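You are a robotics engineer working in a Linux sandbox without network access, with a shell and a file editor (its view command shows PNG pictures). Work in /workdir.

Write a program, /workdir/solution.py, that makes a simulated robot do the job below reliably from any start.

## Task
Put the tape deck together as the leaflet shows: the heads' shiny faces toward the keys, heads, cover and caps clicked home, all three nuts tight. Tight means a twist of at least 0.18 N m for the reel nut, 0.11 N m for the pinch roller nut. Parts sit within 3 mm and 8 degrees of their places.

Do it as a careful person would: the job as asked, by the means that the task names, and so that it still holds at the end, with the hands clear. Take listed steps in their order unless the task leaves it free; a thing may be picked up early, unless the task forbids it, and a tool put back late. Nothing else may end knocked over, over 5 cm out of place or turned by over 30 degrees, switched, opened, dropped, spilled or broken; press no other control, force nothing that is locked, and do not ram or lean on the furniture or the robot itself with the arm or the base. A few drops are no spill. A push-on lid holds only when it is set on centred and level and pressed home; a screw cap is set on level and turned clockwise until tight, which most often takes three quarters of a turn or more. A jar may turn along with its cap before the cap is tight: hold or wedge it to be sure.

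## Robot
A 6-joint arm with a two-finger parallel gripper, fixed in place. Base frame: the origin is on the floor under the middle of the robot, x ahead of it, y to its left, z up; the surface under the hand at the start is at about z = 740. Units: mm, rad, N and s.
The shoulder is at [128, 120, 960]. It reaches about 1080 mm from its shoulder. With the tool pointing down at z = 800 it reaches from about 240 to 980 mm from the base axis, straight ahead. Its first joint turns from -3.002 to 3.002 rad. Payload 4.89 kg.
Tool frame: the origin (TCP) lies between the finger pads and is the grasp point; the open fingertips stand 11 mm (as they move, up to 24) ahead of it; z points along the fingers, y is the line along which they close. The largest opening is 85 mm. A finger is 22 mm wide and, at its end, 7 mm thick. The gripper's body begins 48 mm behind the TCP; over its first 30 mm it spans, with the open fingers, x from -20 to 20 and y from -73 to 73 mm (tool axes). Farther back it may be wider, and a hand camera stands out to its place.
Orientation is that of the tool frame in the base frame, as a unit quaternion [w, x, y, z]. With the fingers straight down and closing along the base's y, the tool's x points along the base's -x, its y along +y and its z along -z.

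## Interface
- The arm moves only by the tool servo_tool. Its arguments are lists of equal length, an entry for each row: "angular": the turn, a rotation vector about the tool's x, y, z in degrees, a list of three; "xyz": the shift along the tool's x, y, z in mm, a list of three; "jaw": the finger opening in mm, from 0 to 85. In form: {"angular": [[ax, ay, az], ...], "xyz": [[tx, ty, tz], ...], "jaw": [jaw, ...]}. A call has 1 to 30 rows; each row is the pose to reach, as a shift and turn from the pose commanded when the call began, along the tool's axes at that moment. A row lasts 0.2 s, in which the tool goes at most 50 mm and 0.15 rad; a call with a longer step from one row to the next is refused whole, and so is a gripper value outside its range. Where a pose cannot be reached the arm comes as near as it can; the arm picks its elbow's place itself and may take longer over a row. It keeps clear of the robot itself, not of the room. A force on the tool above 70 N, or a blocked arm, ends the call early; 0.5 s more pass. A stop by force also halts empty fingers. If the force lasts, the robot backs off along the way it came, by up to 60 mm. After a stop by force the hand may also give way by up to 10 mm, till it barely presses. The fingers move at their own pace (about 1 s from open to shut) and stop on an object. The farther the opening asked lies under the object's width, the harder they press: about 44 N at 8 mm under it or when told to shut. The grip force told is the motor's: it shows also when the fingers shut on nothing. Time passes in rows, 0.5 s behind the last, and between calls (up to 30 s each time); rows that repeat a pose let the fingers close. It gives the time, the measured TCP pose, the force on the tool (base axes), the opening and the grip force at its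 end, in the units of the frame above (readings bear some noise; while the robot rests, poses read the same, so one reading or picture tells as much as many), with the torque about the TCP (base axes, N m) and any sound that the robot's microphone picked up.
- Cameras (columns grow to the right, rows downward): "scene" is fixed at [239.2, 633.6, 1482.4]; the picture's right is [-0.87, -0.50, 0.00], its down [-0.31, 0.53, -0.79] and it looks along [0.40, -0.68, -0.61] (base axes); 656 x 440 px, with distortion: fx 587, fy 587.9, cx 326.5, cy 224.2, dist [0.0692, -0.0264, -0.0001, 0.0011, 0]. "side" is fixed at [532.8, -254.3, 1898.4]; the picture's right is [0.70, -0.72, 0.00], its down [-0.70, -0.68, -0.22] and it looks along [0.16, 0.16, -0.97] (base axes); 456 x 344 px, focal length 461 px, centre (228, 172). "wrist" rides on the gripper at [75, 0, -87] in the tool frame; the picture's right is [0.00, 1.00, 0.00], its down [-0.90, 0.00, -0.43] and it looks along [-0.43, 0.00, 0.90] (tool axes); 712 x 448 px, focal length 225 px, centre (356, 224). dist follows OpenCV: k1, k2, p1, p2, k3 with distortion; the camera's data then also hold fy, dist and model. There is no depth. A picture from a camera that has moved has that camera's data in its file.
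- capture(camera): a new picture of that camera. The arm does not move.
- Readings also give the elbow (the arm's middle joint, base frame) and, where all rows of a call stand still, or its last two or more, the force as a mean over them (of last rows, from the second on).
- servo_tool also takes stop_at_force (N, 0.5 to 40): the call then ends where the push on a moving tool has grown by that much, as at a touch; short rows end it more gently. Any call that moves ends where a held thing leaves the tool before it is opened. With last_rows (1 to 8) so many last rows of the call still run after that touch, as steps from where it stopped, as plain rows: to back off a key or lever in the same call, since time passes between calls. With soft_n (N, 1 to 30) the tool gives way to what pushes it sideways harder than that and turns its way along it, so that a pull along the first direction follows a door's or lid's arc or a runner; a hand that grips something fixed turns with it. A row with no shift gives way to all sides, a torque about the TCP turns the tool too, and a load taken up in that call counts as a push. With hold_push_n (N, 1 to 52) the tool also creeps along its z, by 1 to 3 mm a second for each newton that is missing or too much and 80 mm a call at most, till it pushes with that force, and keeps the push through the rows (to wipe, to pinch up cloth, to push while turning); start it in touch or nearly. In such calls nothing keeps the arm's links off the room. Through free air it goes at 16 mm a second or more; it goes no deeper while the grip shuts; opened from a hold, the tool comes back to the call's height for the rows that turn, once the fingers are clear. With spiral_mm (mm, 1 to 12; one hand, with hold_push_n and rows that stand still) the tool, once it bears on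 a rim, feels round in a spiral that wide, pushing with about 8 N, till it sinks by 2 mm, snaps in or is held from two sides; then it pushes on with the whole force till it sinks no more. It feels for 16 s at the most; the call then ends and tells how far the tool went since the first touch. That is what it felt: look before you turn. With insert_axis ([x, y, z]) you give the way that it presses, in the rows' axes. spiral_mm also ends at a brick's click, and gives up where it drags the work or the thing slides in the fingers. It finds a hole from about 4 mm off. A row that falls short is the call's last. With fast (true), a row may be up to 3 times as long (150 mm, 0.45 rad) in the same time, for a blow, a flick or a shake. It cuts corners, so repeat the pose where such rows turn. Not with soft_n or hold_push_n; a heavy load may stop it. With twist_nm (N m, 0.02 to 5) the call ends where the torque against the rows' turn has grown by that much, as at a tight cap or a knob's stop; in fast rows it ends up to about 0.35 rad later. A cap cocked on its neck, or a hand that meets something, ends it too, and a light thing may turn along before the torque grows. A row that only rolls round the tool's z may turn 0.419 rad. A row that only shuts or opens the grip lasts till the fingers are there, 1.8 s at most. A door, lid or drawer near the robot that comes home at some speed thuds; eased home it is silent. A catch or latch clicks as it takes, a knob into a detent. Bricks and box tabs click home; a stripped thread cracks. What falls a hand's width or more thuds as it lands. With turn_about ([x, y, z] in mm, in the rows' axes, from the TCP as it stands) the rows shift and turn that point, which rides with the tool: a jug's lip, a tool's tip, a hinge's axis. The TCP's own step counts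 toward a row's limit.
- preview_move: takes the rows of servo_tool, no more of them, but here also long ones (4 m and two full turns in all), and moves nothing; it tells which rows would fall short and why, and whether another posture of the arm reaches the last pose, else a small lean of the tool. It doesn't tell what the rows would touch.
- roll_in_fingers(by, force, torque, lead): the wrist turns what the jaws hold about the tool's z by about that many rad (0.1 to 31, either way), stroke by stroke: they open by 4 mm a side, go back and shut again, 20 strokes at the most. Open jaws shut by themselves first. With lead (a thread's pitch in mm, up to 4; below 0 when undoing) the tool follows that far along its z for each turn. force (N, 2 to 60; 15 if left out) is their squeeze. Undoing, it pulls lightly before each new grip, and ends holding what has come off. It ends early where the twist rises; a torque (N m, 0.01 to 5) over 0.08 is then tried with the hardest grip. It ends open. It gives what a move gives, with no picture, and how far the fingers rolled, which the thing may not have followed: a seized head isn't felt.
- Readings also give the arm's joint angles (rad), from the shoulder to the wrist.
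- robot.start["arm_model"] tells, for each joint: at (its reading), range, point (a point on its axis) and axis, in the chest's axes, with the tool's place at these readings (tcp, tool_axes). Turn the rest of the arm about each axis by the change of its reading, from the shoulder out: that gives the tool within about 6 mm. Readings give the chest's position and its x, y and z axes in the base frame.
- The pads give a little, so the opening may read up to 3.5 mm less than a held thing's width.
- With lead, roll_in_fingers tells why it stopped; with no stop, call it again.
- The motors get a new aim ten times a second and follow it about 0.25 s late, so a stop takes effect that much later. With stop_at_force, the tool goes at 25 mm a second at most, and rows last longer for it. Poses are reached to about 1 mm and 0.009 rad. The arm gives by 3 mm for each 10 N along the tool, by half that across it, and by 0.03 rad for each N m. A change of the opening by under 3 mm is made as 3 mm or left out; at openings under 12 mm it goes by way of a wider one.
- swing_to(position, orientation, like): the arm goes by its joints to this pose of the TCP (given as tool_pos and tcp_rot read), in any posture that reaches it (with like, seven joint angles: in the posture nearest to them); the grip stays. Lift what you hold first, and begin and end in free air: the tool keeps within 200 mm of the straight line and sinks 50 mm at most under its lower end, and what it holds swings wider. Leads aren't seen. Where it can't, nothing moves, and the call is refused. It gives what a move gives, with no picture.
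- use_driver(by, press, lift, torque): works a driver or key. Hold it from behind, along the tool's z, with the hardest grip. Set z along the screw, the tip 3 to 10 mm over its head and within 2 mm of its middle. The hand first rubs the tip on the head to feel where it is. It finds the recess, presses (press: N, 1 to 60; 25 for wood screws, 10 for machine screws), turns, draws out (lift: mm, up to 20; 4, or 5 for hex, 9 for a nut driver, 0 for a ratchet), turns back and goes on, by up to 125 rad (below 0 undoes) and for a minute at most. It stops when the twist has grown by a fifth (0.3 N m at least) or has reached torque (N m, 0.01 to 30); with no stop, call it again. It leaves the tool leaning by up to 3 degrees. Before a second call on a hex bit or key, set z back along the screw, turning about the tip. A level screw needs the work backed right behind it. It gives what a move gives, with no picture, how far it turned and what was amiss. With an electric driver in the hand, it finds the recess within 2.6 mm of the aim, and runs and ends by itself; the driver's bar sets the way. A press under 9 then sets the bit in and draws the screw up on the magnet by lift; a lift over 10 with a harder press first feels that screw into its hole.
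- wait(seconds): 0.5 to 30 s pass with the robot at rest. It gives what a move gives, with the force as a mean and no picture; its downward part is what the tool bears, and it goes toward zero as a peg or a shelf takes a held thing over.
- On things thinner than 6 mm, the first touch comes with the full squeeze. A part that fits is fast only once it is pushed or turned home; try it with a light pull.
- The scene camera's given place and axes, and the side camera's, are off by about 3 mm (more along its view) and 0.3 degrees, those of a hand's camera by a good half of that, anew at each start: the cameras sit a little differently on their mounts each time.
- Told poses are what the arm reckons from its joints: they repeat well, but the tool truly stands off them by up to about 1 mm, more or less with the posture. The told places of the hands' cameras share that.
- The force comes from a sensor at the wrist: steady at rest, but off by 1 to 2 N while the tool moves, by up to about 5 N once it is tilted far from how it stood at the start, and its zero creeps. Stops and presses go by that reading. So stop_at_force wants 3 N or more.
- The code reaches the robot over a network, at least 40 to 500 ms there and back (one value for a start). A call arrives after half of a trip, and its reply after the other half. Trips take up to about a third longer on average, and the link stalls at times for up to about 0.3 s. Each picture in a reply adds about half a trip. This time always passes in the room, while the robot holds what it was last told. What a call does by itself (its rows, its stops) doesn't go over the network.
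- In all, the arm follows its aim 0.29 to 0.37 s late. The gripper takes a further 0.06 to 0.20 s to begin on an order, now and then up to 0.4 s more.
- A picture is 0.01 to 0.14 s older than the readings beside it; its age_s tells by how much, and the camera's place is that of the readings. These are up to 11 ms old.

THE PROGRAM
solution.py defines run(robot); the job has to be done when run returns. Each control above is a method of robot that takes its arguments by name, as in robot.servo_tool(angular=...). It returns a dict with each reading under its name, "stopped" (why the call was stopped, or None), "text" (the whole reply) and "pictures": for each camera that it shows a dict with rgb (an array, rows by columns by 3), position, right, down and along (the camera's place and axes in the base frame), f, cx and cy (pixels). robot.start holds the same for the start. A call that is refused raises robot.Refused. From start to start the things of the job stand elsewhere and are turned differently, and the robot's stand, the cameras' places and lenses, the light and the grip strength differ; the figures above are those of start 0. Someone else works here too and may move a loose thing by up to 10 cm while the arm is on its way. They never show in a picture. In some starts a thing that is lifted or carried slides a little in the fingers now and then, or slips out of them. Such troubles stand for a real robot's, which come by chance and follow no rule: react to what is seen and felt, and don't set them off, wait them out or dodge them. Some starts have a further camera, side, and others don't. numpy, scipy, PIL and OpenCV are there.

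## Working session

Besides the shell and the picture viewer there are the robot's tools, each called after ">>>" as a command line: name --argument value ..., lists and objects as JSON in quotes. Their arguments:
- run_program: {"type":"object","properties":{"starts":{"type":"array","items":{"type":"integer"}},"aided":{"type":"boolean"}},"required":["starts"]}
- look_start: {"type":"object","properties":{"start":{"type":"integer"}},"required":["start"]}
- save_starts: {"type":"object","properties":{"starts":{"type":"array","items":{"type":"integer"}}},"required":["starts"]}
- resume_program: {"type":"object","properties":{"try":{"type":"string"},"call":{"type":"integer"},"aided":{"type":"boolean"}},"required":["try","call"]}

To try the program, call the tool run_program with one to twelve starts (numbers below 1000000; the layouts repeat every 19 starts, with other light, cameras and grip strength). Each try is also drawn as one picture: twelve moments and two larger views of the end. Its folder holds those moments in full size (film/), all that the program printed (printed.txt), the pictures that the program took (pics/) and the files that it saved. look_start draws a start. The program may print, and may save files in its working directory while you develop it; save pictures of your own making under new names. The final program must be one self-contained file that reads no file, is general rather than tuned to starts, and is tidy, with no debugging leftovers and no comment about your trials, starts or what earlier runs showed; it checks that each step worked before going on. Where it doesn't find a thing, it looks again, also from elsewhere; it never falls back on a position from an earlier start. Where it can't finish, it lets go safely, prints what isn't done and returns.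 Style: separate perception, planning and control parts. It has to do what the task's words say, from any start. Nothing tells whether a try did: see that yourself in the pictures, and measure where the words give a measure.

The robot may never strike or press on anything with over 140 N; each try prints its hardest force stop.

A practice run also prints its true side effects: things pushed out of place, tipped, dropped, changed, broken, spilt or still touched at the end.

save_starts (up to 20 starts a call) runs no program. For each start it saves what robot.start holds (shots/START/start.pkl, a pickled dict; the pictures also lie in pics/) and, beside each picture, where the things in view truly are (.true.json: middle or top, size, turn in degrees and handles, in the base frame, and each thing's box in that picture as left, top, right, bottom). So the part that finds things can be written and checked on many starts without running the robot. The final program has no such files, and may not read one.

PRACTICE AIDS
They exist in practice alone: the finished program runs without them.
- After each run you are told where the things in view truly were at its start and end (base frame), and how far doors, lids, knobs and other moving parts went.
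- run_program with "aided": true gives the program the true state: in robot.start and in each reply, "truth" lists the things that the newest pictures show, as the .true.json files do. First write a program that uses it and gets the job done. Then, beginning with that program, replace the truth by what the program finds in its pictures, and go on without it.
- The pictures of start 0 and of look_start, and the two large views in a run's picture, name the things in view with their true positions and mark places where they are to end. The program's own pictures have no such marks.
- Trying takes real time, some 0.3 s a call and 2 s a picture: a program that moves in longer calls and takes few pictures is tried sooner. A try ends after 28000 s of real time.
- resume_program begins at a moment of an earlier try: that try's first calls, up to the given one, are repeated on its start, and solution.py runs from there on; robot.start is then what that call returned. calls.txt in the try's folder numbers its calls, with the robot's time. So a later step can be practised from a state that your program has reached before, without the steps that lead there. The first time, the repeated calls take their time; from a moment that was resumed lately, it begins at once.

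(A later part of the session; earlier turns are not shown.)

```bash
cd /workdir; cat > dev/lg.sh <<'E'
# lg.sh dir [from] [count]
awk -v a=${2:-0} '/examined/&&!f{f=1} f&&$1>=a' /workdir/runs/$1/log.txt | head -${3:-400} | sed 's/  */ /g; s/\[ /[/g; s/the force on the tool changed by as much as was asked/touch/; s/it sank and bears again, or is held from two sides/sank/' | cut -c1-${W:-190}
E
sh dev/lg.sh 014_start0 150 46; echo; sh dev/lg.sh 014_start13 0 40; echo; sh dev/lg.sh 014_start1 0 8;  for s in 5 6 7; do grep -m1 examined runs/014_start$s/log.txt | cut -c1-200; tail -1 runs/014_start$s/log.txt; done
```

```text
152 took gap 18.0
154 inhand [0.2 0.2 0.2] 0 e0.44 c-0.12 pic 75 err[1.3 -0. 0.6] tilt87
154 deck [0. 0.]
156 t 269.9 [457.7 168.4 770.2] F [-0.1 -0.5 0.5] gap 18.0 r 14: touch 
156 lower [-0. -1. 0.9]
165 add erase head [456.4 168.1 748. ] up[10. 0. -0.] s127 e0.46 c0.56 True
165 PLAN erase head [456.4 168.1 748. ] up[10. 0. -0.] s127 e0.46 c0.56 -> erase head up[0. -0. 1.] lean 50>40 tip[2.9 0. -1.2] cost 10.3 cpu 86
168 there True erase head [456.3 167.9 748. ] up[10. 0. -0.] s141 e0.60 c0.69 pic 79 err[1.4 -0.9 0. ] tilt90
171 took gap 18.0
173 inhand [0.2 0.1 -0.2] 0 e0.56 c0.07 pic 80 err[0.4 -0.6 0.4] tilt1
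173 deck [-0.1 0.1]
175 t 299.3 [732.7 -41. 851.6] F [0.9 -0.5 0.7] gap 18.0 r 9: touch 
175 lower [0.2 0.1 7. ]
176 push 9 {'spiral_mm': 2.5} at [-0.5 1.5 3.1]
177 t 319.0 [733.6 -41. 842.9] F [4.8 2.1 11.3] gap 18.0 snap 
177 push 15 {} at [-0.3 0.6 -1.2]
180 on_seat 1 [-0. 0.3 0.1] e0.57 c0.10 pic 81 err[1.3 -0.7 1.1] tilt1
180 ## Mounted: erase head
180 PLAN record head [593.8 176.2 748. ] up[10. 0. 0.] s113 e0.44 c0.80 -> record head up[0. -0. 1.] lean 50>40 tip[2.9 0. -1.2] cost 10.3 cpu 87
183 there True record head [593.5 176.1 748. ] up[10. 0. 0.] s147 e0.60 c0.81 pic 82 err[1.4 -0.5 0. ] tilt90
186 took gap 18.0
188 inhand [-0.2 0. 1.6] 0 e0.46 c-0.09 pic 83 err[0.6 -0.1 0.4] tilt1
188 deck [-0.1 0.3]
190 t 344.9 [732.4 -70.4 850.4] F [-0.6 0.1 0. ] gap 18.0 r 7: touch 
190 lower [-0.6 -0.4 8.4]
191 t 352.9 [732.8 -69.4 845.8] F [-0.4 -0.2 7.2] gap 18.0 r 8: sank [0.2, 0.7, -3.2] 
191 push 9 {'spiral_mm': 2.5} at [-0.3 0.8 4. ]
192 t 355.2 [732.9 -70.1 842.3] F [-3.2 0.9 11.9] gap 18.0 snap 
192 push 15 {} at [-0.2 0.2 0.6]
195 on_seat 1 [-0. 0.2 1.2] e0.46 c0.16 pic 84 err[1.2 -0.7 1.2] tilt1
195 ## Mounted: record head
195 PLAN playback head [588.8 133.9 748. ] up[10. 0. -0.] s104 e0.42 c0.69 -> [496.3 289.5 748. ] up[1. 0. 0.] lean 0>0 tip[-3. 0. -0.] cost 11.9 cpu 98
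198 there True playback head [588.2 134. 748. ] up[10. 0. -0.] s147 e0.60 c0.82 pic 85 err[1.2 -0.1 0. ] tilt90
201 took gap 18.0
203 inhand [0.8 -0.5 2.9] 1 e0.39 c0.07 pic 86 err[0.3 -0.6 2.1] tilt90
203 deck [0. 0.]
205 t 387.0 [495.5 290. 769.4] F [0.1 0.4 0. ] gap 18.0 r 14: touch 
205 lower [-0.4 -0.3 2.7]
214 add playback head [497.1 289.9 748. ] up[10. 0. -0.] s146 e0.49 c0.67 True
214 PLAN playback head [497.1 289.9 748. ] up[10. 0. -0.] s146 e0.49 c0.67 -> playback head up[0. -0. 1.] lean 55>35 tip[3. 0. -0.9] cost 10.2 cpu 100
215 travel failed [564.3 231.5 801.4] [458.2 267. 783.3] None
215 ## Again: the way to the playback head was blocked
222 add playback head [497.2 289.8 748. ] up[10. 0. -0.] s128 e0.44 c0.66 True
222 PLAN playback head [497.2 289.8 748. ] up[10. 0. -0.] s128 e0.44 c0.66 -> playback head up[0. -0. 1.] lean 55>35 tip[3. 0. -0.9] cost 10.2 cpu 102
223 travel failed [480.8 375.9 800.6] [458.2 267.2 783.3] None
223 ## Again: the way to the playback head was blocked

141 examined 20 missing ['capstan sleeve'] clutter [([497.0, 310.0, 746.0], 11), ([603.0, 15.0, 755.0], 10), ([739.0, -529.0, 746.0], 114)]
141 PLAN erase head [539.6 358.8 748. ] up[10. 0. -0.] s99 e0.46 c0.44 -> erase head up[0. 0. 1.] lean 35>55 tip[0.8 0. 0.6] cost 10.9 cpu 71
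144 there True erase head [540.2 358.7 748. ] up[10. 0. -0.] s123 e0.57 c0.61 pic 70 err[0.1 -0.3 0. ] tilt90
147 took gap 18.0
149 inhand [0.5 -0.2 -0.9] 0 e0.61 c-0.57 pic 71 err[0.4 -0.8 -1.1] tilt0
149 deck [-0. -0.4]
151 t 287.9 [682.1 56.2 848.2] F [-0.3 2. 1. ] gap 18.0 r 9: touch 
151 lower [0.1 -0. 5.6]
152 push 9 {'spiral_mm': 2.5} at [-0.3 -1.9 0.5]
153 push 15 {} at [-0.1 -2.2 -1.5]
156 on_seat 1 [-0.1 0.3 -1.5] e0.53 c-0.43 pic 72 err[0.7 0.2 -2.5] tilt7
163 on_seat 3 [0.6 -0.1 1.8] e0.28 c-0.78 pic 75 err[0.3 -0.5 0.8] tilt7
163 ## Again: the erase head is not on its seat
171 examined 0 missing ['erase head', 'capstan sleeve'] clutter [([497.0, 310.0, 746.0], 11), ([603.0, 15.0, 755.0], 10), ([739.0, -529.0, 746.0], 114)]
207 add capstan sleeve [428.2 307.1 750.1] up[0. 0. 10.] s69 e0.55 c0.54 True
207 examined 3 missing ['erase head'] clutter [([497.0, 310.0, 746.0], 11), ([600.0, 25.0, 754.0], 12), ([739.0, -528.0, 746.0], 114)]
249 examined 7 missing ['erase head'] clutter [([497.0, 310.0, 746.0], 11), ([601.0, 77.0, 755.0], 54), ([734.0, -515.0, 746.0], 115), ([673.0, 42.0, 824.0], 5), ([866.0, -562.0, 746.0], 6)]
249 ## Stopped: the erase head was not found
250 ## Not done: erase head, record head, playback head, head cover, capstan sleeve, pinch roller, pinch roller nut, left guide roller, right guide roller, left roller cap, right roller cap,
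250 cpu 94.824163632 MB 451 sim 468.8

153 examined 21 missing [] clutter [([796.0, -578.0, 746.0], 121)]
153 PLAN erase head [655.9 299.6 757. ] up[10. 0. 0.] s97 e0.40 c0.60 -> None
153 PLAN capstan sleeve [604.1 290.9 750.1] up[-0. 0. 10.] s76 e0.59 c0.38 -> [535.1 280.1 750.1] up[0. 0. 1.] lean 0>0 tip[0. 0. -3.] cost 1.4 cpu 80
156 there True capstan sleeve [603.9 291.3 750.1] up[0. 0. 10.] s40 e0.39 c0.51 pic 77 err[0.1 -1.1 0.1] tilt0
159 took gap 14.0
161 inhand [0.1 -0.5 0.4] 0 e0.39 c0.30 pic 78 err[0.2 -0.8 0.4] tilt0
161 deck [0. 0.]
163 t 312.5 [535.4 280.7 771.3] F [0.4 -0.4 0.6] gap 14.0 r 14: touch 
137 examined 18 missing [] clutter [([747.0, -576.0, 746.0], 122)]
393 cpu 273.795946395 MB 458 sim 867.6
146 examined 20 missing [] clutter [([795.0, -525.0, 746.0], 122)]
337 cpu 313.013446732 MB 466 sim 726.6
156 examined 23 missing [] clutter [([931.0, 194.0, 746.0], 122)]
347 cpu 320.147124669 MB 464 sim 759.2
```

```bash
cd /workdir; ls; wc -l src/*; cat build.sh; ls runs | tail -20; cat src/a_geometry.py src/b1_models.py src/b2_parts.py
```

```text
build.sh
dev
dump.py
pics
runs
shots
solution.py
src
start0
  275 src/a_geometry.py
   85 src/b1_models.py
  180 src/b2_parts.py
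  255 src/c1_picture.py
  105 src/c2_spots.py
  244 src/c3_parts.py
   39 src/c4_bench.py
  199 src/d1_space.py
  224 src/d2_moves.py
   78 src/e1_arm.py
  122 src/e2_scout.py
  152 src/e3_fitter.py
  105 src/f_job.py
 2063 total
cd /workdir; cat src/*.py "$@" > solution.py; python -m pyflakes solution.py 2>/dev/null; python -c "import ast;ast.parse(open('/workdir/solution.py').read())"; wc -l solution.py
010_start8
011_start0
011_start1
011_start11
011_start13
011_start15
011_start17
011_start2
011_start3
011_start4
011_start7
011_start8
011_start9
013_start0
014_start0
014_start1
014_start13
014_start5
014_start6
014_start7
"""Put the tape deck together.

Sections: geometry, models of the things, perception, planning, control, the job.
Lengths are in mm, forces in N and angles in degrees unless a name says otherwise.
Poses are 4 x 4 matrices in the base frame.
"""
import math
from dataclasses import dataclass, field
from functools import cached_property, lru_cache

import cv2
import numpy as np
from scipy.spatial.transform import Rotation

# =====================================================================================
# Geometry
# =====================================================================================

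X, Y, Z = np.eye(3)


class Trouble(Exception):
    """A step did not work out."""


def unit(vectors):
    vectors = np.asarray(vectors, float)
    return vectors / np.maximum(np.linalg.norm(vectors, axis=-1, keepdims=True), 1e-9)


def pose(position=(0, 0, 0), rotation=None):
    matrix = np.eye(4)
    matrix[:3, 3] = position
    if rotation is not None:
        matrix[:3, :3] = rotation
    return matrix


def shift(x=0.0, y=0.0, z=0.0):
    return pose((x, y, z))


def turn(axis, degrees):
    return pose(rotation=cv2.Rodrigues(unit(axis) * math.radians(degrees))[0])


def small_motion(vector):
    """The pose for a shift (first three entries) and a rotation vector in rad (last three)."""
    return pose(vector[:3], cv2.Rodrigues(np.array(vector[3:], float))[0])


def inverse(frame):
    return pose(-frame[:3, :3].T @ frame[:3, 3], frame[:3, :3].T)


def moved(frame, points):
    return np.asarray(points, float) @ frame[:3, :3].T + frame[:3, 3]


def placed(frame, position):
    """The same orientation at another position."""
    return pose(position, frame[:3, :3])


def raised(frame, height):
    return shift(z=height) @ frame


def angle_between(a, b):
    return math.degrees(math.acos(np.clip(unit(a) @ unit(b), -1, 1)))


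def aligning(a, b):
    """The shortest turn that brings direction a onto direction b."""
    axis = np.cross(a, b)
    if np.linalg.norm(axis) < 1e-9:
        axis = np.cross(a, X if abs(unit(a)[0]) < 0.9 else Y)
    return turn(axis, angle_between(a, b))


def wrapped(degrees):
    return (degrees + 180) % 360 - 180


def heading(vector):
    return math.degrees(math.atan2(vector[1], vector[0]))


def tool_down(yaw=0.0, pitch=0.0):
    """Fingers down; a positive pitch swings the hand camera's side toward the table."""
    return turn(Z, yaw) @ turn(Y, 180 - pitch)


class Solid:
    """A box or an upright elliptic cylinder with half sizes `half` in its own frame."""

    def __init__(self, frame, half, is_round=False, colour=None):
        self.frame, self.half = frame, np.array(half, float)
        self.is_round, self.colour = is_round, colour

    def local(self, points):
        return (points - self.frame[:3, 3]) @ self.frame[:3, :3]

    def distance(self, points):
        """Distance of points from the surface, negative inside."""
        points = self.local(points)
        excess = np.abs(points) - self.half
        if self.is_round:
            radial = np.linalg.norm(points[..., :2] / self.half[:2], axis=-1) - 1
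            excess = np.stack([radial * self.half[:2].min(), excess[..., 2]], -1)
        return np.linalg.norm(np.maximum(excess, 0), axis=-1) + np.minimum(excess.max(-1), 0)

    def hides(self, points, eyes):
        """Whether the solid stands between points and eyes (the two broadcast)."""
        half = np.maximum(self.half - 0.2, 0.05)
        start = self.local(points) / half
        way = self.local(eyes) / half - start
        way = np.where(np.abs(way) < 1e-9, 1e-9, way)
        slabs = slice(2, 3) if self.is_round else slice(0, 3)
        a, b = (-1 - start[..., slabs]) / way[..., slabs], (1 - start[..., slabs]) / way[..., slabs]
        enter, leave = np.minimum(a, b).max(-1), np.maximum(a, b).min(-1)
        if self.is_round:
            square = (way[..., :2] ** 2).sum(-1)
            middle = -(start[..., :2] * way[..., :2]).sum(-1) / square
            spread = middle ** 2 - ((start[..., :2] ** 2).sum(-1) - 1) / square
            spread = np.sqrt(np.maximum(spread, 0))
            enter, leave = np.maximum(enter, middle - spread), np.minimum(leave, middle + spread)
        return np.maximum(enter, 0) < np.minimum(leave, 1)

    def outline(self, count=24):
        """Corners of the cross-section, counter-clockwise."""
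        if not self.is_round:
            return np.array([[1, -1], [1, 1], [-1, 1], [-1, -1]]) * self.half[:2]
        angles = np.arange(count) * 2 * np.pi / count
        return np.stack([np.cos(angles), np.sin(angles)], 1) * self.half[:2]

    @cached_property
    def corners(self):
        return moved(self.frame, [[x, y, side * self.half[2]]
                                  for x, y in self.outline() for side in (-1, 1)])

    def surface(self, step):
        """Points spread over the surface about `step` apart, with their normals."""
        points, normals = [], []
        ring = self.outline(max(8, int(2 * np.pi * self.half[:2].max() / step)))
        xs, ys, zs = [spaced(-h, h, step) for h in self.half]
        for a, b in zip(ring, np.roll(ring, -1, 0)):
            length = np.linalg.norm(b - a)
            for share in spaced(0, 1, step / length):
                points += [[*(a + share * (b - a)), z] for z in zs]
                normals += [[(b - a)[1] / length, (a - b)[0] / length, 0]] * len(zs)
        for x in xs:
            for y in ys:
                if not self.is_round or math.hypot(x / self.half[0], y / self.half[1]) < 0.9:
                    points += [[x, y, self.half[2]], [x, y, -self.half[2]]]
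                    normals += [Z, -Z]
        return moved(self.frame, points), np.array(normals) @ self.frame[:3, :3].T

    def at(self, frame):
        return Solid(frame @ self.frame, self.half, self.is_round, self.colour)

    def grown(self, amount):
        return Solid(self.frame, self.half + amount, self.is_round, self.colour)


def spaced(start, end, step):
    """Middles of equal pieces, about `step` long, of an interval."""
    count = max(1, round(abs(end - start) / step))
    return start + (np.arange(count) + 0.5) * (end - start) / count


def box(xs, ys, zs, colour=None):
    limits = np.array([xs, ys, zs], float)
    return Solid(pose(limits.mean(1)), np.abs(limits[:, 1] - limits[:, 0]) / 2, False, colour)


def cylinder(radius, zs, x=0.0, y=0.0, colour=None):
    half = [*np.broadcast_to(radius, 2), abs(zs[1] - zs[0]) / 2]
    return Solid(shift(x, y, sum(zs) / 2), half, True, colour)


class Shape:
    """Solids and painted marks, with samples of the edges that a picture can show."""

    def __init__(self, solids, step=2.0, hidden=()):
        self.solids, self.step = list(solids) + list(hidden), step
        self._samples = []
        for solid in solids:
            self._add_solid(solid)

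    def _add_solid(self, solid):
        count = int(np.clip(2 * np.pi * solid.half[:2].max() / self.step, 12, 90))
        ring, height, rotation = solid.outline(count), solid.half[2], solid.frame[:3, :3]
        sides = unit(np.c_[np.roll(ring, -1, 0) - ring, np.zeros(len(ring))])
        normals = np.cross(sides, Z) @ rotation.T
        bulge = 1 / math.cos(math.pi / count) if solid.is_round else 1
        for i, (a, b) in enumerate(zip(ring, np.roll(ring, -1, 0))):
            for side in (-1, 1):
                self.line(*moved(solid.frame, [[*a * bulge, side * height], [*b * bulge, side * height]]),
                          normals[i], side * rotation[:, 2])
            self.line(*moved(solid.frame, [[*a, -height], [*a, height]]),
                      normals[i - 1], normals[i], solid.is_round)

    def line(self, a, b, normal=Z, other=None, smooth=False):
        """An edge between two faces; a smooth one shows only where it is on the outline."""
        a, b = np.array(a, float), np.array(b, float)
        shares = spaced(0, 1, self.step / np.linalg.norm(b - a))
        for share in shares:
            self._samples.append([*(a + share * (b - a)), *(b - a) / len(shares), *normal,
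                                  *(normal if other is None else other), smooth])
        return self

    def rectangle(self, xs, ys, z):
        ring = [[xs[0], ys[0], z], [xs[1], ys[0], z], [xs[1], ys[1], z], [xs[0], ys[1], z]]
        for a, b in zip(ring, ring[1:] + ring[:1]):
            self.line(a, b)
        return self

    def circle(self, radius, z, x=0.0, y=0.0, normal=Z, arc=(0, 360)):
        span = math.radians(arc[1] - arc[0])
        count = max(12, round(radius * span / self.step))
        angles = math.radians(arc[0]) + np.arange(count + 1) * span / count
        radius /= math.cos(span / count / 2)
        ring = np.stack([x + radius * np.cos(angles), y + radius * np.sin(angles), z + 0 * angles], 1)
        for a, b in zip(ring, ring[1:]):
            self.line(a, b, normal)
        return self

    def outside(self, points):
        return np.min([solid.distance(points) for solid in self.solids], 0) > 0

    @cached_property
    def edges(self):
        """Rows of point, tangent (as long as the sample), the two face normals and smoothness."""
        samples = np.array(self._samples, float)
        points, first, second = samples[:, :3], samples[:, 6:9], samples[:, 9:12]
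        return samples[self.outside(points + 0.5 * first - 0.2 * second)
                       & self.outside(points + 0.5 * second - 0.2 * first)]

    @cached_property
    def faces(self):
        """Rows of point, normal, area and colour for samples on the coloured solids."""
        rows = []
        for solid in self.solids:
            if solid.colour:
                points, normals = solid.surface(1.2 * self.step)
                x, y, z = 2 * solid.half
                area = (math.pi / 4 if solid.is_round else 1) * 2 * (x * y + y * z + z * x) / len(points)
                rows.append(np.c_[points, normals, np.tile([area, solid.colour], (len(points), 1))])
        rows = np.concatenate(rows)
        return rows[self.outside(rows[:, :3] + 0.05 * rows[:, 3:6])]

    @cached_property
    def corners(self):
        return np.concatenate([solid.corners for solid in self.solids])

    def unhidden(self, points, eyes, facing):
        """Of the eye and point pairs marked in `facing`, those that no own solid comes between."""
        eye, point = np.nonzero(facing)
        for solid in self.solids if len(self.solids) > 1 else ():
            clear = ~solid.hides(points[point], eyes[eye])
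            eye, point = eye[clear], point[clear]
        return eye, point

    def edges_seen(self, eyes):
        """Index pairs (eye, edge sample) that see each other; eyes are in the shape's frame."""
        edges = self.edges
        first, second = [eyes @ normals.T > (edges[:, :3] * normals).sum(1)
                         for normals in (edges[:, 6:9], edges[:, 9:12])]
        return self.unhidden(edges[:, :3], eyes, np.where(edges[:, 12] > 0, first ^ second, first | second))

    def faces_seen(self, eyes):
        """Index pairs (eye, face sample) that see each other."""
        points, normals = self.faces[:, :3], self.faces[:, 3:6]
        return self.unhidden(points, eyes, eyes @ normals.T > (points * normals).sum(1))


# =====================================================================================
# Models of the things
# =====================================================================================

BLACK, GREY, SHINY, RED, BLUE, BRASS = range(1, 7)

# The deck's frame lies on the mat under the deck's middle: x to the right as seen from the
# keys, y away from the keys.
TABLE_HEIGHT, MAT_HEIGHT = 740.0, 749.0
WORK_AREA = box((-660, 600), (-384, 260), (-9.1, -9))
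MAT = box((-400, 400), (-140, 200), (-9, 0))
MAT_LINES = [*(box((x - 2, x + 2), (-138, 198), (0, 0.1)) for x in (-396, 396)),
             *(box((-398, 398), (y - 2, y + 2), (0, 0.1)) for y in (-136, 196))]
STRIPS = [box((-370, -210), (-112, -88), (0, 10)), box((228, 352), (-112, -88), (0, 10))]
CASE = box((-155, 155), (-125, 125), (0, 58.8))
TOP_PANELS = [box((-146, 146), (-89, 116), (58.8, 59)), box((-146, 92), (-116, -91), (58.8, 59))]
HEAD_PLATE = box((-82, 42), (-72, -34), (58.8, 69))
KEYS = [box((-135.7 + 25 * i, -113.7 + 25 * i), (-112.3, -94.4), (58.8, 64.2)) for i in range(5)]
LEAFLET = box((-260, 260), (0, 60), (-20, 320)).at(shift(0, 218, -9) @ turn(X, -29))
COLLAR_TOP = 62.0
HEAD_ROW = -53.0


@dataclass(frozen=True)
class Post:
    x: float
    y: float
    collar: float
    radius: float
    top: float

    @property
    def solids(self):
        return [cylinder(self.collar, (58.8, COLLAR_TOP), self.x, self.y),
                cylinder(self.radius, (COLLAR_TOP, self.top), self.x, self.y)]


SPINDLES = [Post(side * 72, 52, 12, 4, 97) for side in (-1, 1)]
GUIDE_POSTS = [Post(side * 126, -50, 6, 3, 84) for side in (-1, 1)]
CAPSTAN = Post(66, -46, 6, 3, 83.5)
PINCH_POST = Post(74, -72, 7, 3, 86)
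POSTS = SPINDLES + GUIDE_POSTS + [CAPSTAN, PINCH_POST]
FITTINGS = KEYS + [solid for post in POSTS for solid in post.solids]


def deck_shape(step):
    shape = Shape([HEAD_PLATE] + [post.solids[0] for post in POSTS], step,
                  hidden=[CASE, *KEYS] + [post.solids[1] for post in POSTS])
    shape.rectangle((-147, 147), (-90, 117), 59).rectangle((95, 135), (-112.5, -94), 59)
    for key in KEYS:
        shape.rectangle(*[key.frame[i, 3] + key.half[i] * np.array([-1, 1]) for i in (0, 1)], 64.2)
    for x in (-48, -20, 8):
        shape.rectangle((x - 7, x + 7), (-71, -66), 69)
        shape.circle(1.7, 69, x - 4.5, HEAD_ROW).circle(1.7, 69, x + 4.5, HEAD_ROW)
    return shape.circle(2.7, 69, -73, HEAD_ROW).circle(2.7, 69, 33, HEAD_ROW)


DECK, ROUGH_DECK = deck_shape(2.5), deck_shape(10.0)

HAND_CAMERA = np.array([75.0, 0, -87])
WIDEST = 85.0


def finger_length(opening):
    """How far the fingertips stand ahead of the tool's origin."""
    return float(np.interp(opening, [0, 14, 28, 41, 54, 70, 85], [23.8, 24.4, 23.7, 22.3, 20.2, 16.5, 11.1]))


@lru_cache(None)
def hand_shape(opening):
    """The gripper in the tool's frame."""
    tip, inner = finger_length(opening), opening / 2
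    links = max(62, inner + 32)
    solids = [box((-20, 20), (-links, links), (-98, tip - 64)), cylinder(40, (-170, -88)),
              box((-54, -30), (-18, 18), (-122, -78))]
    for side in (-1, 1):
        for width, across, along in ((11, (0, 7.3), (-38, 0)), (11.5, (6, 13.5), (-34, -8)),
                                     (14, (3, 22), (-42, -28)), (20, (0, 32), (-66, -42))):
            solids.append(box((-width, width), side * (inner + np.array(across)), tip + np.array(along)))
    return Shape(solids, 4.0)


CAMERA_HOUSING = box((-15, 15), (-16, 16), (-26, 3)).at(pose(HAND_CAMERA) @ turn(Y, -25.5))


@dataclass(eq=False)
class Pinch:
    """A place to take a part: the fingers close `across` it, on a line of contact that runs `along`."""
    width: float
    length: float
    across: np.ndarray = field(default_factory=Y.copy)
    along: np.ndarray = field(default_factory=Z.copy)
    middle: tuple = (0, 0, 0)


@dataclass(eq=False)
class Kind:
    """A kind of part. Its frame lies in the middle of its body, z up as it sits on the deck."""
    name: str
    colour: int
    draw: object        # makes its Shape for a given spacing of the samples
    pinches: list
    rests: list         # the directions that can point up when it lies on level ground
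    stands: list        # those of them in which it can be set down safely
    period: float = 0   # the turn about its z after which it looks the same; 0 if it is round
    count: int = 1
    twins: tuple = ()   # turns that leave it looking much the same
    holder: np.ndarray = None   # where it may be kept on the mat, in the deck's frame

    @cached_property
    def radius(self):
        return float(np.linalg.norm(self.draw(10.0).corners, axis=1).max())

    @cached_property
    def shape(self):
        return self.draw(1.5 if self.radius < 35 else 2.5)

    @cached_property
    def rough(self):
        return self.draw(3.5 if self.radius < 22 else 7.0)

    @cached_property
    def smallest_footprint(self):
        sizes = np.sort(np.ptp(self.rough.corners, axis=0))
        return 0.75 * (sizes[1] * sizes[2] if len(self.rests) == 1 else sizes[0] * sizes[1])

    @cached_property
    def points(self):
        """Points on its edges and corners, for contact with other things."""
        return np.r_[self.rough.edges[:, :3], self.rough.corners]


def roller(name, colour, diameter, height, bore, hub=None, count=1):
    def draw(step):
        solids = [cylinder(diameter / 2 - 0.3, (-height / 2, height / 2), colour=colour)]
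        core = cylinder(hub or bore, (-height / 2 - 0.1, height / 2 + 0.1), colour=BRASS if hub else None)
        shape = Shape(solids, step, hidden=[core])
        for side in (-1, 1):
            for radius in {bore, hub or bore}:
                shape.circle(radius, side * (height / 2 + 0.1), normal=side * Z)
        return shape

    rests = [Z, X] if diameter < 3 * height else [Z]
    return Kind(name, colour, draw, [Pinch(diameter, height)], rests, [Z], count=count)


def nut(name, colour, diameter, height, bore, count=1):
    """A knurled nut with a narrow boss underneath."""
    top, shoulder = height / 2 - 0.3, 3.5 - height / 2

    def draw(step):
        solids = [cylinder(diameter / 2 - 0.15, (shoulder, top), colour=colour),
                  cylinder(bore + 3.5, (-height / 2, shoulder), colour=colour)]
        return Shape(solids, step).circle(bore, top).circle(bore, -height / 2, normal=-Z)

    return Kind(name, colour, draw, [Pinch(diameter, height - 3.5, middle=(0, 0, 1.75))], [Z, X, -Z], [Z, X],
                count=count, twins=(turn(X, 180),))


def draw_cap(step):
    shape = Shape([cylinder(8.8, (-6, 4), colour=BLACK)], step, hidden=[cylinder(7, (4, 6), colour=BLACK)])
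    return shape.circle(7, 6).circle(3.2, -6, normal=-Z)


def head(name, colour):
    def draw(step):
        pins = [cylinder(1.5, (-17, -9), x, colour=BRASS) for x in (-4.5, 4.5)]
        face = cylinder((7.9, 6), (-8.9, 8.9), 0, -3, colour=SHINY)
        shape = Shape([box((-8, 8), (-3, 9), (-9, 9), colour), face, *pins], step)
        for side in (-1, 1):
            shape.line((side * 8, -3, -9), (side * 8, -3, 9), side * X)
            shape.line((-8, -3, side * 9), (8, -3, side * 9), side * Z)
            shape.line((side * 2.8, -9, -4.1), (side * 2.8, -9, 4.1), -Y)
            shape.line((-2.8, -9, side * 4.1), (2.8, -9, side * 4.1), -Y)
        return shape

    twins = tuple(pose(rotation=matrix) for matrix in Rotation.create_group("O").as_matrix())
    return Kind(name, colour, draw, [Pinch(18, 18), Pinch(16, 18, across=X, middle=(0, 3, 0))],
                [X, -X, Y, -Y, -Z, Z], [X, -X, -Y, -Z], period=360, twins=twins)


def draw_cover(step):
    solids = [box((-47, 47), (-16, 16), (0.5, 12.5), BLACK)]
    for side in (-1, 1):
        solids += [box((side * 47, side * 59), (-16, 16), (-12.5, 12.5), BLACK),
                   cylinder(2.5, (-20.5, -12.5), side * 53, colour=BLACK)]
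    stripe = box((-50.5, 50.5), (-4, 4), (12.5, 12.7), SHINY)
    return Shape(solids, step, hidden=[stripe]).rectangle((-50.5, 50.5), (-4, 4), 12.7)


def reel(name, colour):
    def draw(step):
        rim = [box((54, 63), (-10.5, 10.5), (-6, 6), colour).at(turn(Z, angle)) for angle in range(0, 360, 20)]
        shape = Shape([], step, hidden=[cylinder(26.8, (-6, 6), colour=colour),
                                        box((-16, 16), (-54, 54), (-5.9, 5.9), colour), *rim])
        for side in (-1, 1):
            z = side * 6.1
            shape.circle(63.3, z, normal=side * Z).circle(4.3, z, normal=side * Z)
            for middle in (0, 180):
                shape.circle(54, z, normal=side * Z, arc=(middle - 72, middle + 72))
                shape.circle(27, z, normal=side * Z, arc=(middle - 53, middle + 53))
            for x in (-16, 16):
                shape.line((x, 22, z), (x, 51, z), side * Z).line((x, -22, z), (x, -51, z), side * Z)
        return shape

    pinches = [Pinch(54, 12, across=turn(Z, angle)[:3, 0]) for angle in (0, -18, 18)]
    return Kind(name, colour, draw, pinches, [Z], [Z], period=180)


ERASE_HEAD, RECORD_HEAD = head("erase head", GREY), head("record head", RED)
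PLAYBACK_HEAD = head("playback head", BLUE)
COVER = Kind("head cover", BLACK, draw_cover,
             [Pinch(32, 12, middle=(x, 0, 6.5)) for x in (0, -22, 22, -44, 44)]
             + [Pinch(12, 14, Z, Y, (x, y, 6.5)) for x in (-24, 24) for y in (-9, 9)],
             rests=[Z, turn(X, -29)[:3, 2], X, Y, -Z], stands=[X, Y, -Z], period=180,
             twins=tuple(turn(X, angle) for angle in (90, 180, 270)), holder=shift(290, -100, 22.8))
SLEEVE = roller("capstan sleeve", BRASS, 14, 20, 3.1)
PINCH_ROLLER = roller("pinch roller", RED, 28, 13, 3.5, hub=6.5)
PINCH_NUT = nut("pinch roller nut", SHINY, 21, 13.5, 3.15)
GUIDE_ROLLER = roller("guide roller", SHINY, 24, 14, 3.6, count=2)
CAP = Kind("roller cap", BLACK, draw_cap, [Pinch(18, 10, middle=(0, 0, -1))], [Z, X, -Z], [Z, X],
           count=2, twins=(turn(X, 180),))
PLATTER = roller("reel platter", BLACK, 54, 10, 4.4, count=2)
SUPPLY_REEL, TAKE_UP_REEL = reel("supply reel", BLUE), reel("take-up reel", GREY)
REEL_NUT = nut("reel nut", BLACK, 28, 17, 4.2, count=2)
KINDS = [ERASE_HEAD, RECORD_HEAD, PLAYBACK_HEAD, COVER, SLEEVE, PINCH_ROLLER, PINCH_NUT, GUIDE_ROLLER,
         CAP, PLATTER, SUPPLY_REEL, TAKE_UP_REEL, REEL_NUT]


@dataclass(eq=False)
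class Seat:
    """Where a part belongs, in the deck's frame, and how it is made fast."""
    kind: Kind
    frame: np.ndarray
    travel: float        # how far it slides on its post or into its holes
    clicks: bool = False
    twist: float = 0.0   # N m, for a nut

    @property
    def name(self):
        side = "" if self.kind.count == 1 else "left " if self.frame[0, 3] < 0 else "right "
        return side + self.kind.name


def on_post(kind, post, rise=0.0, **fastening):
    """The seat of a part that lies `rise` above the collar of a post."""
    bottom = COLLAR_TOP + rise
    return Seat(kind, shift(post.x, post.y, bottom - kind.rough.corners[:, 2].min()), post.top - bottom, **fastening)


# The leaflet's steps. The nuts get a good deal more than the least twist asked for.
STEPS = [
    [Seat(kind, shift(x, HEAD_ROW, 78), 8, clicks=True)
     for kind, x in ((ERASE_HEAD, -48), (RECORD_HEAD, -20), (PLAYBACK_HEAD, 8))],
    [Seat(COVER, shift(-20, HEAD_ROW, 81.5), 8, clicks=True)],
    [on_post(SLEEVE, CAPSTAN), on_post(PINCH_ROLLER, PINCH_POST)],
    [on_post(PINCH_NUT, PINCH_POST, 13, twist=0.16)],
    [on_post(GUIDE_ROLLER, post) for post in GUIDE_POSTS],
    [on_post(CAP, post, 14, clicks=True) for post in GUIDE_POSTS],
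    [on_post(PLATTER, post) for post in SPINDLES],
    [on_post(kind, post, 10) for kind, post in zip((SUPPLY_REEL, TAKE_UP_REEL), SPINDLES)],
    [on_post(REEL_NUT, post, 22, twist=0.26) for post in SPINDLES],
]
```

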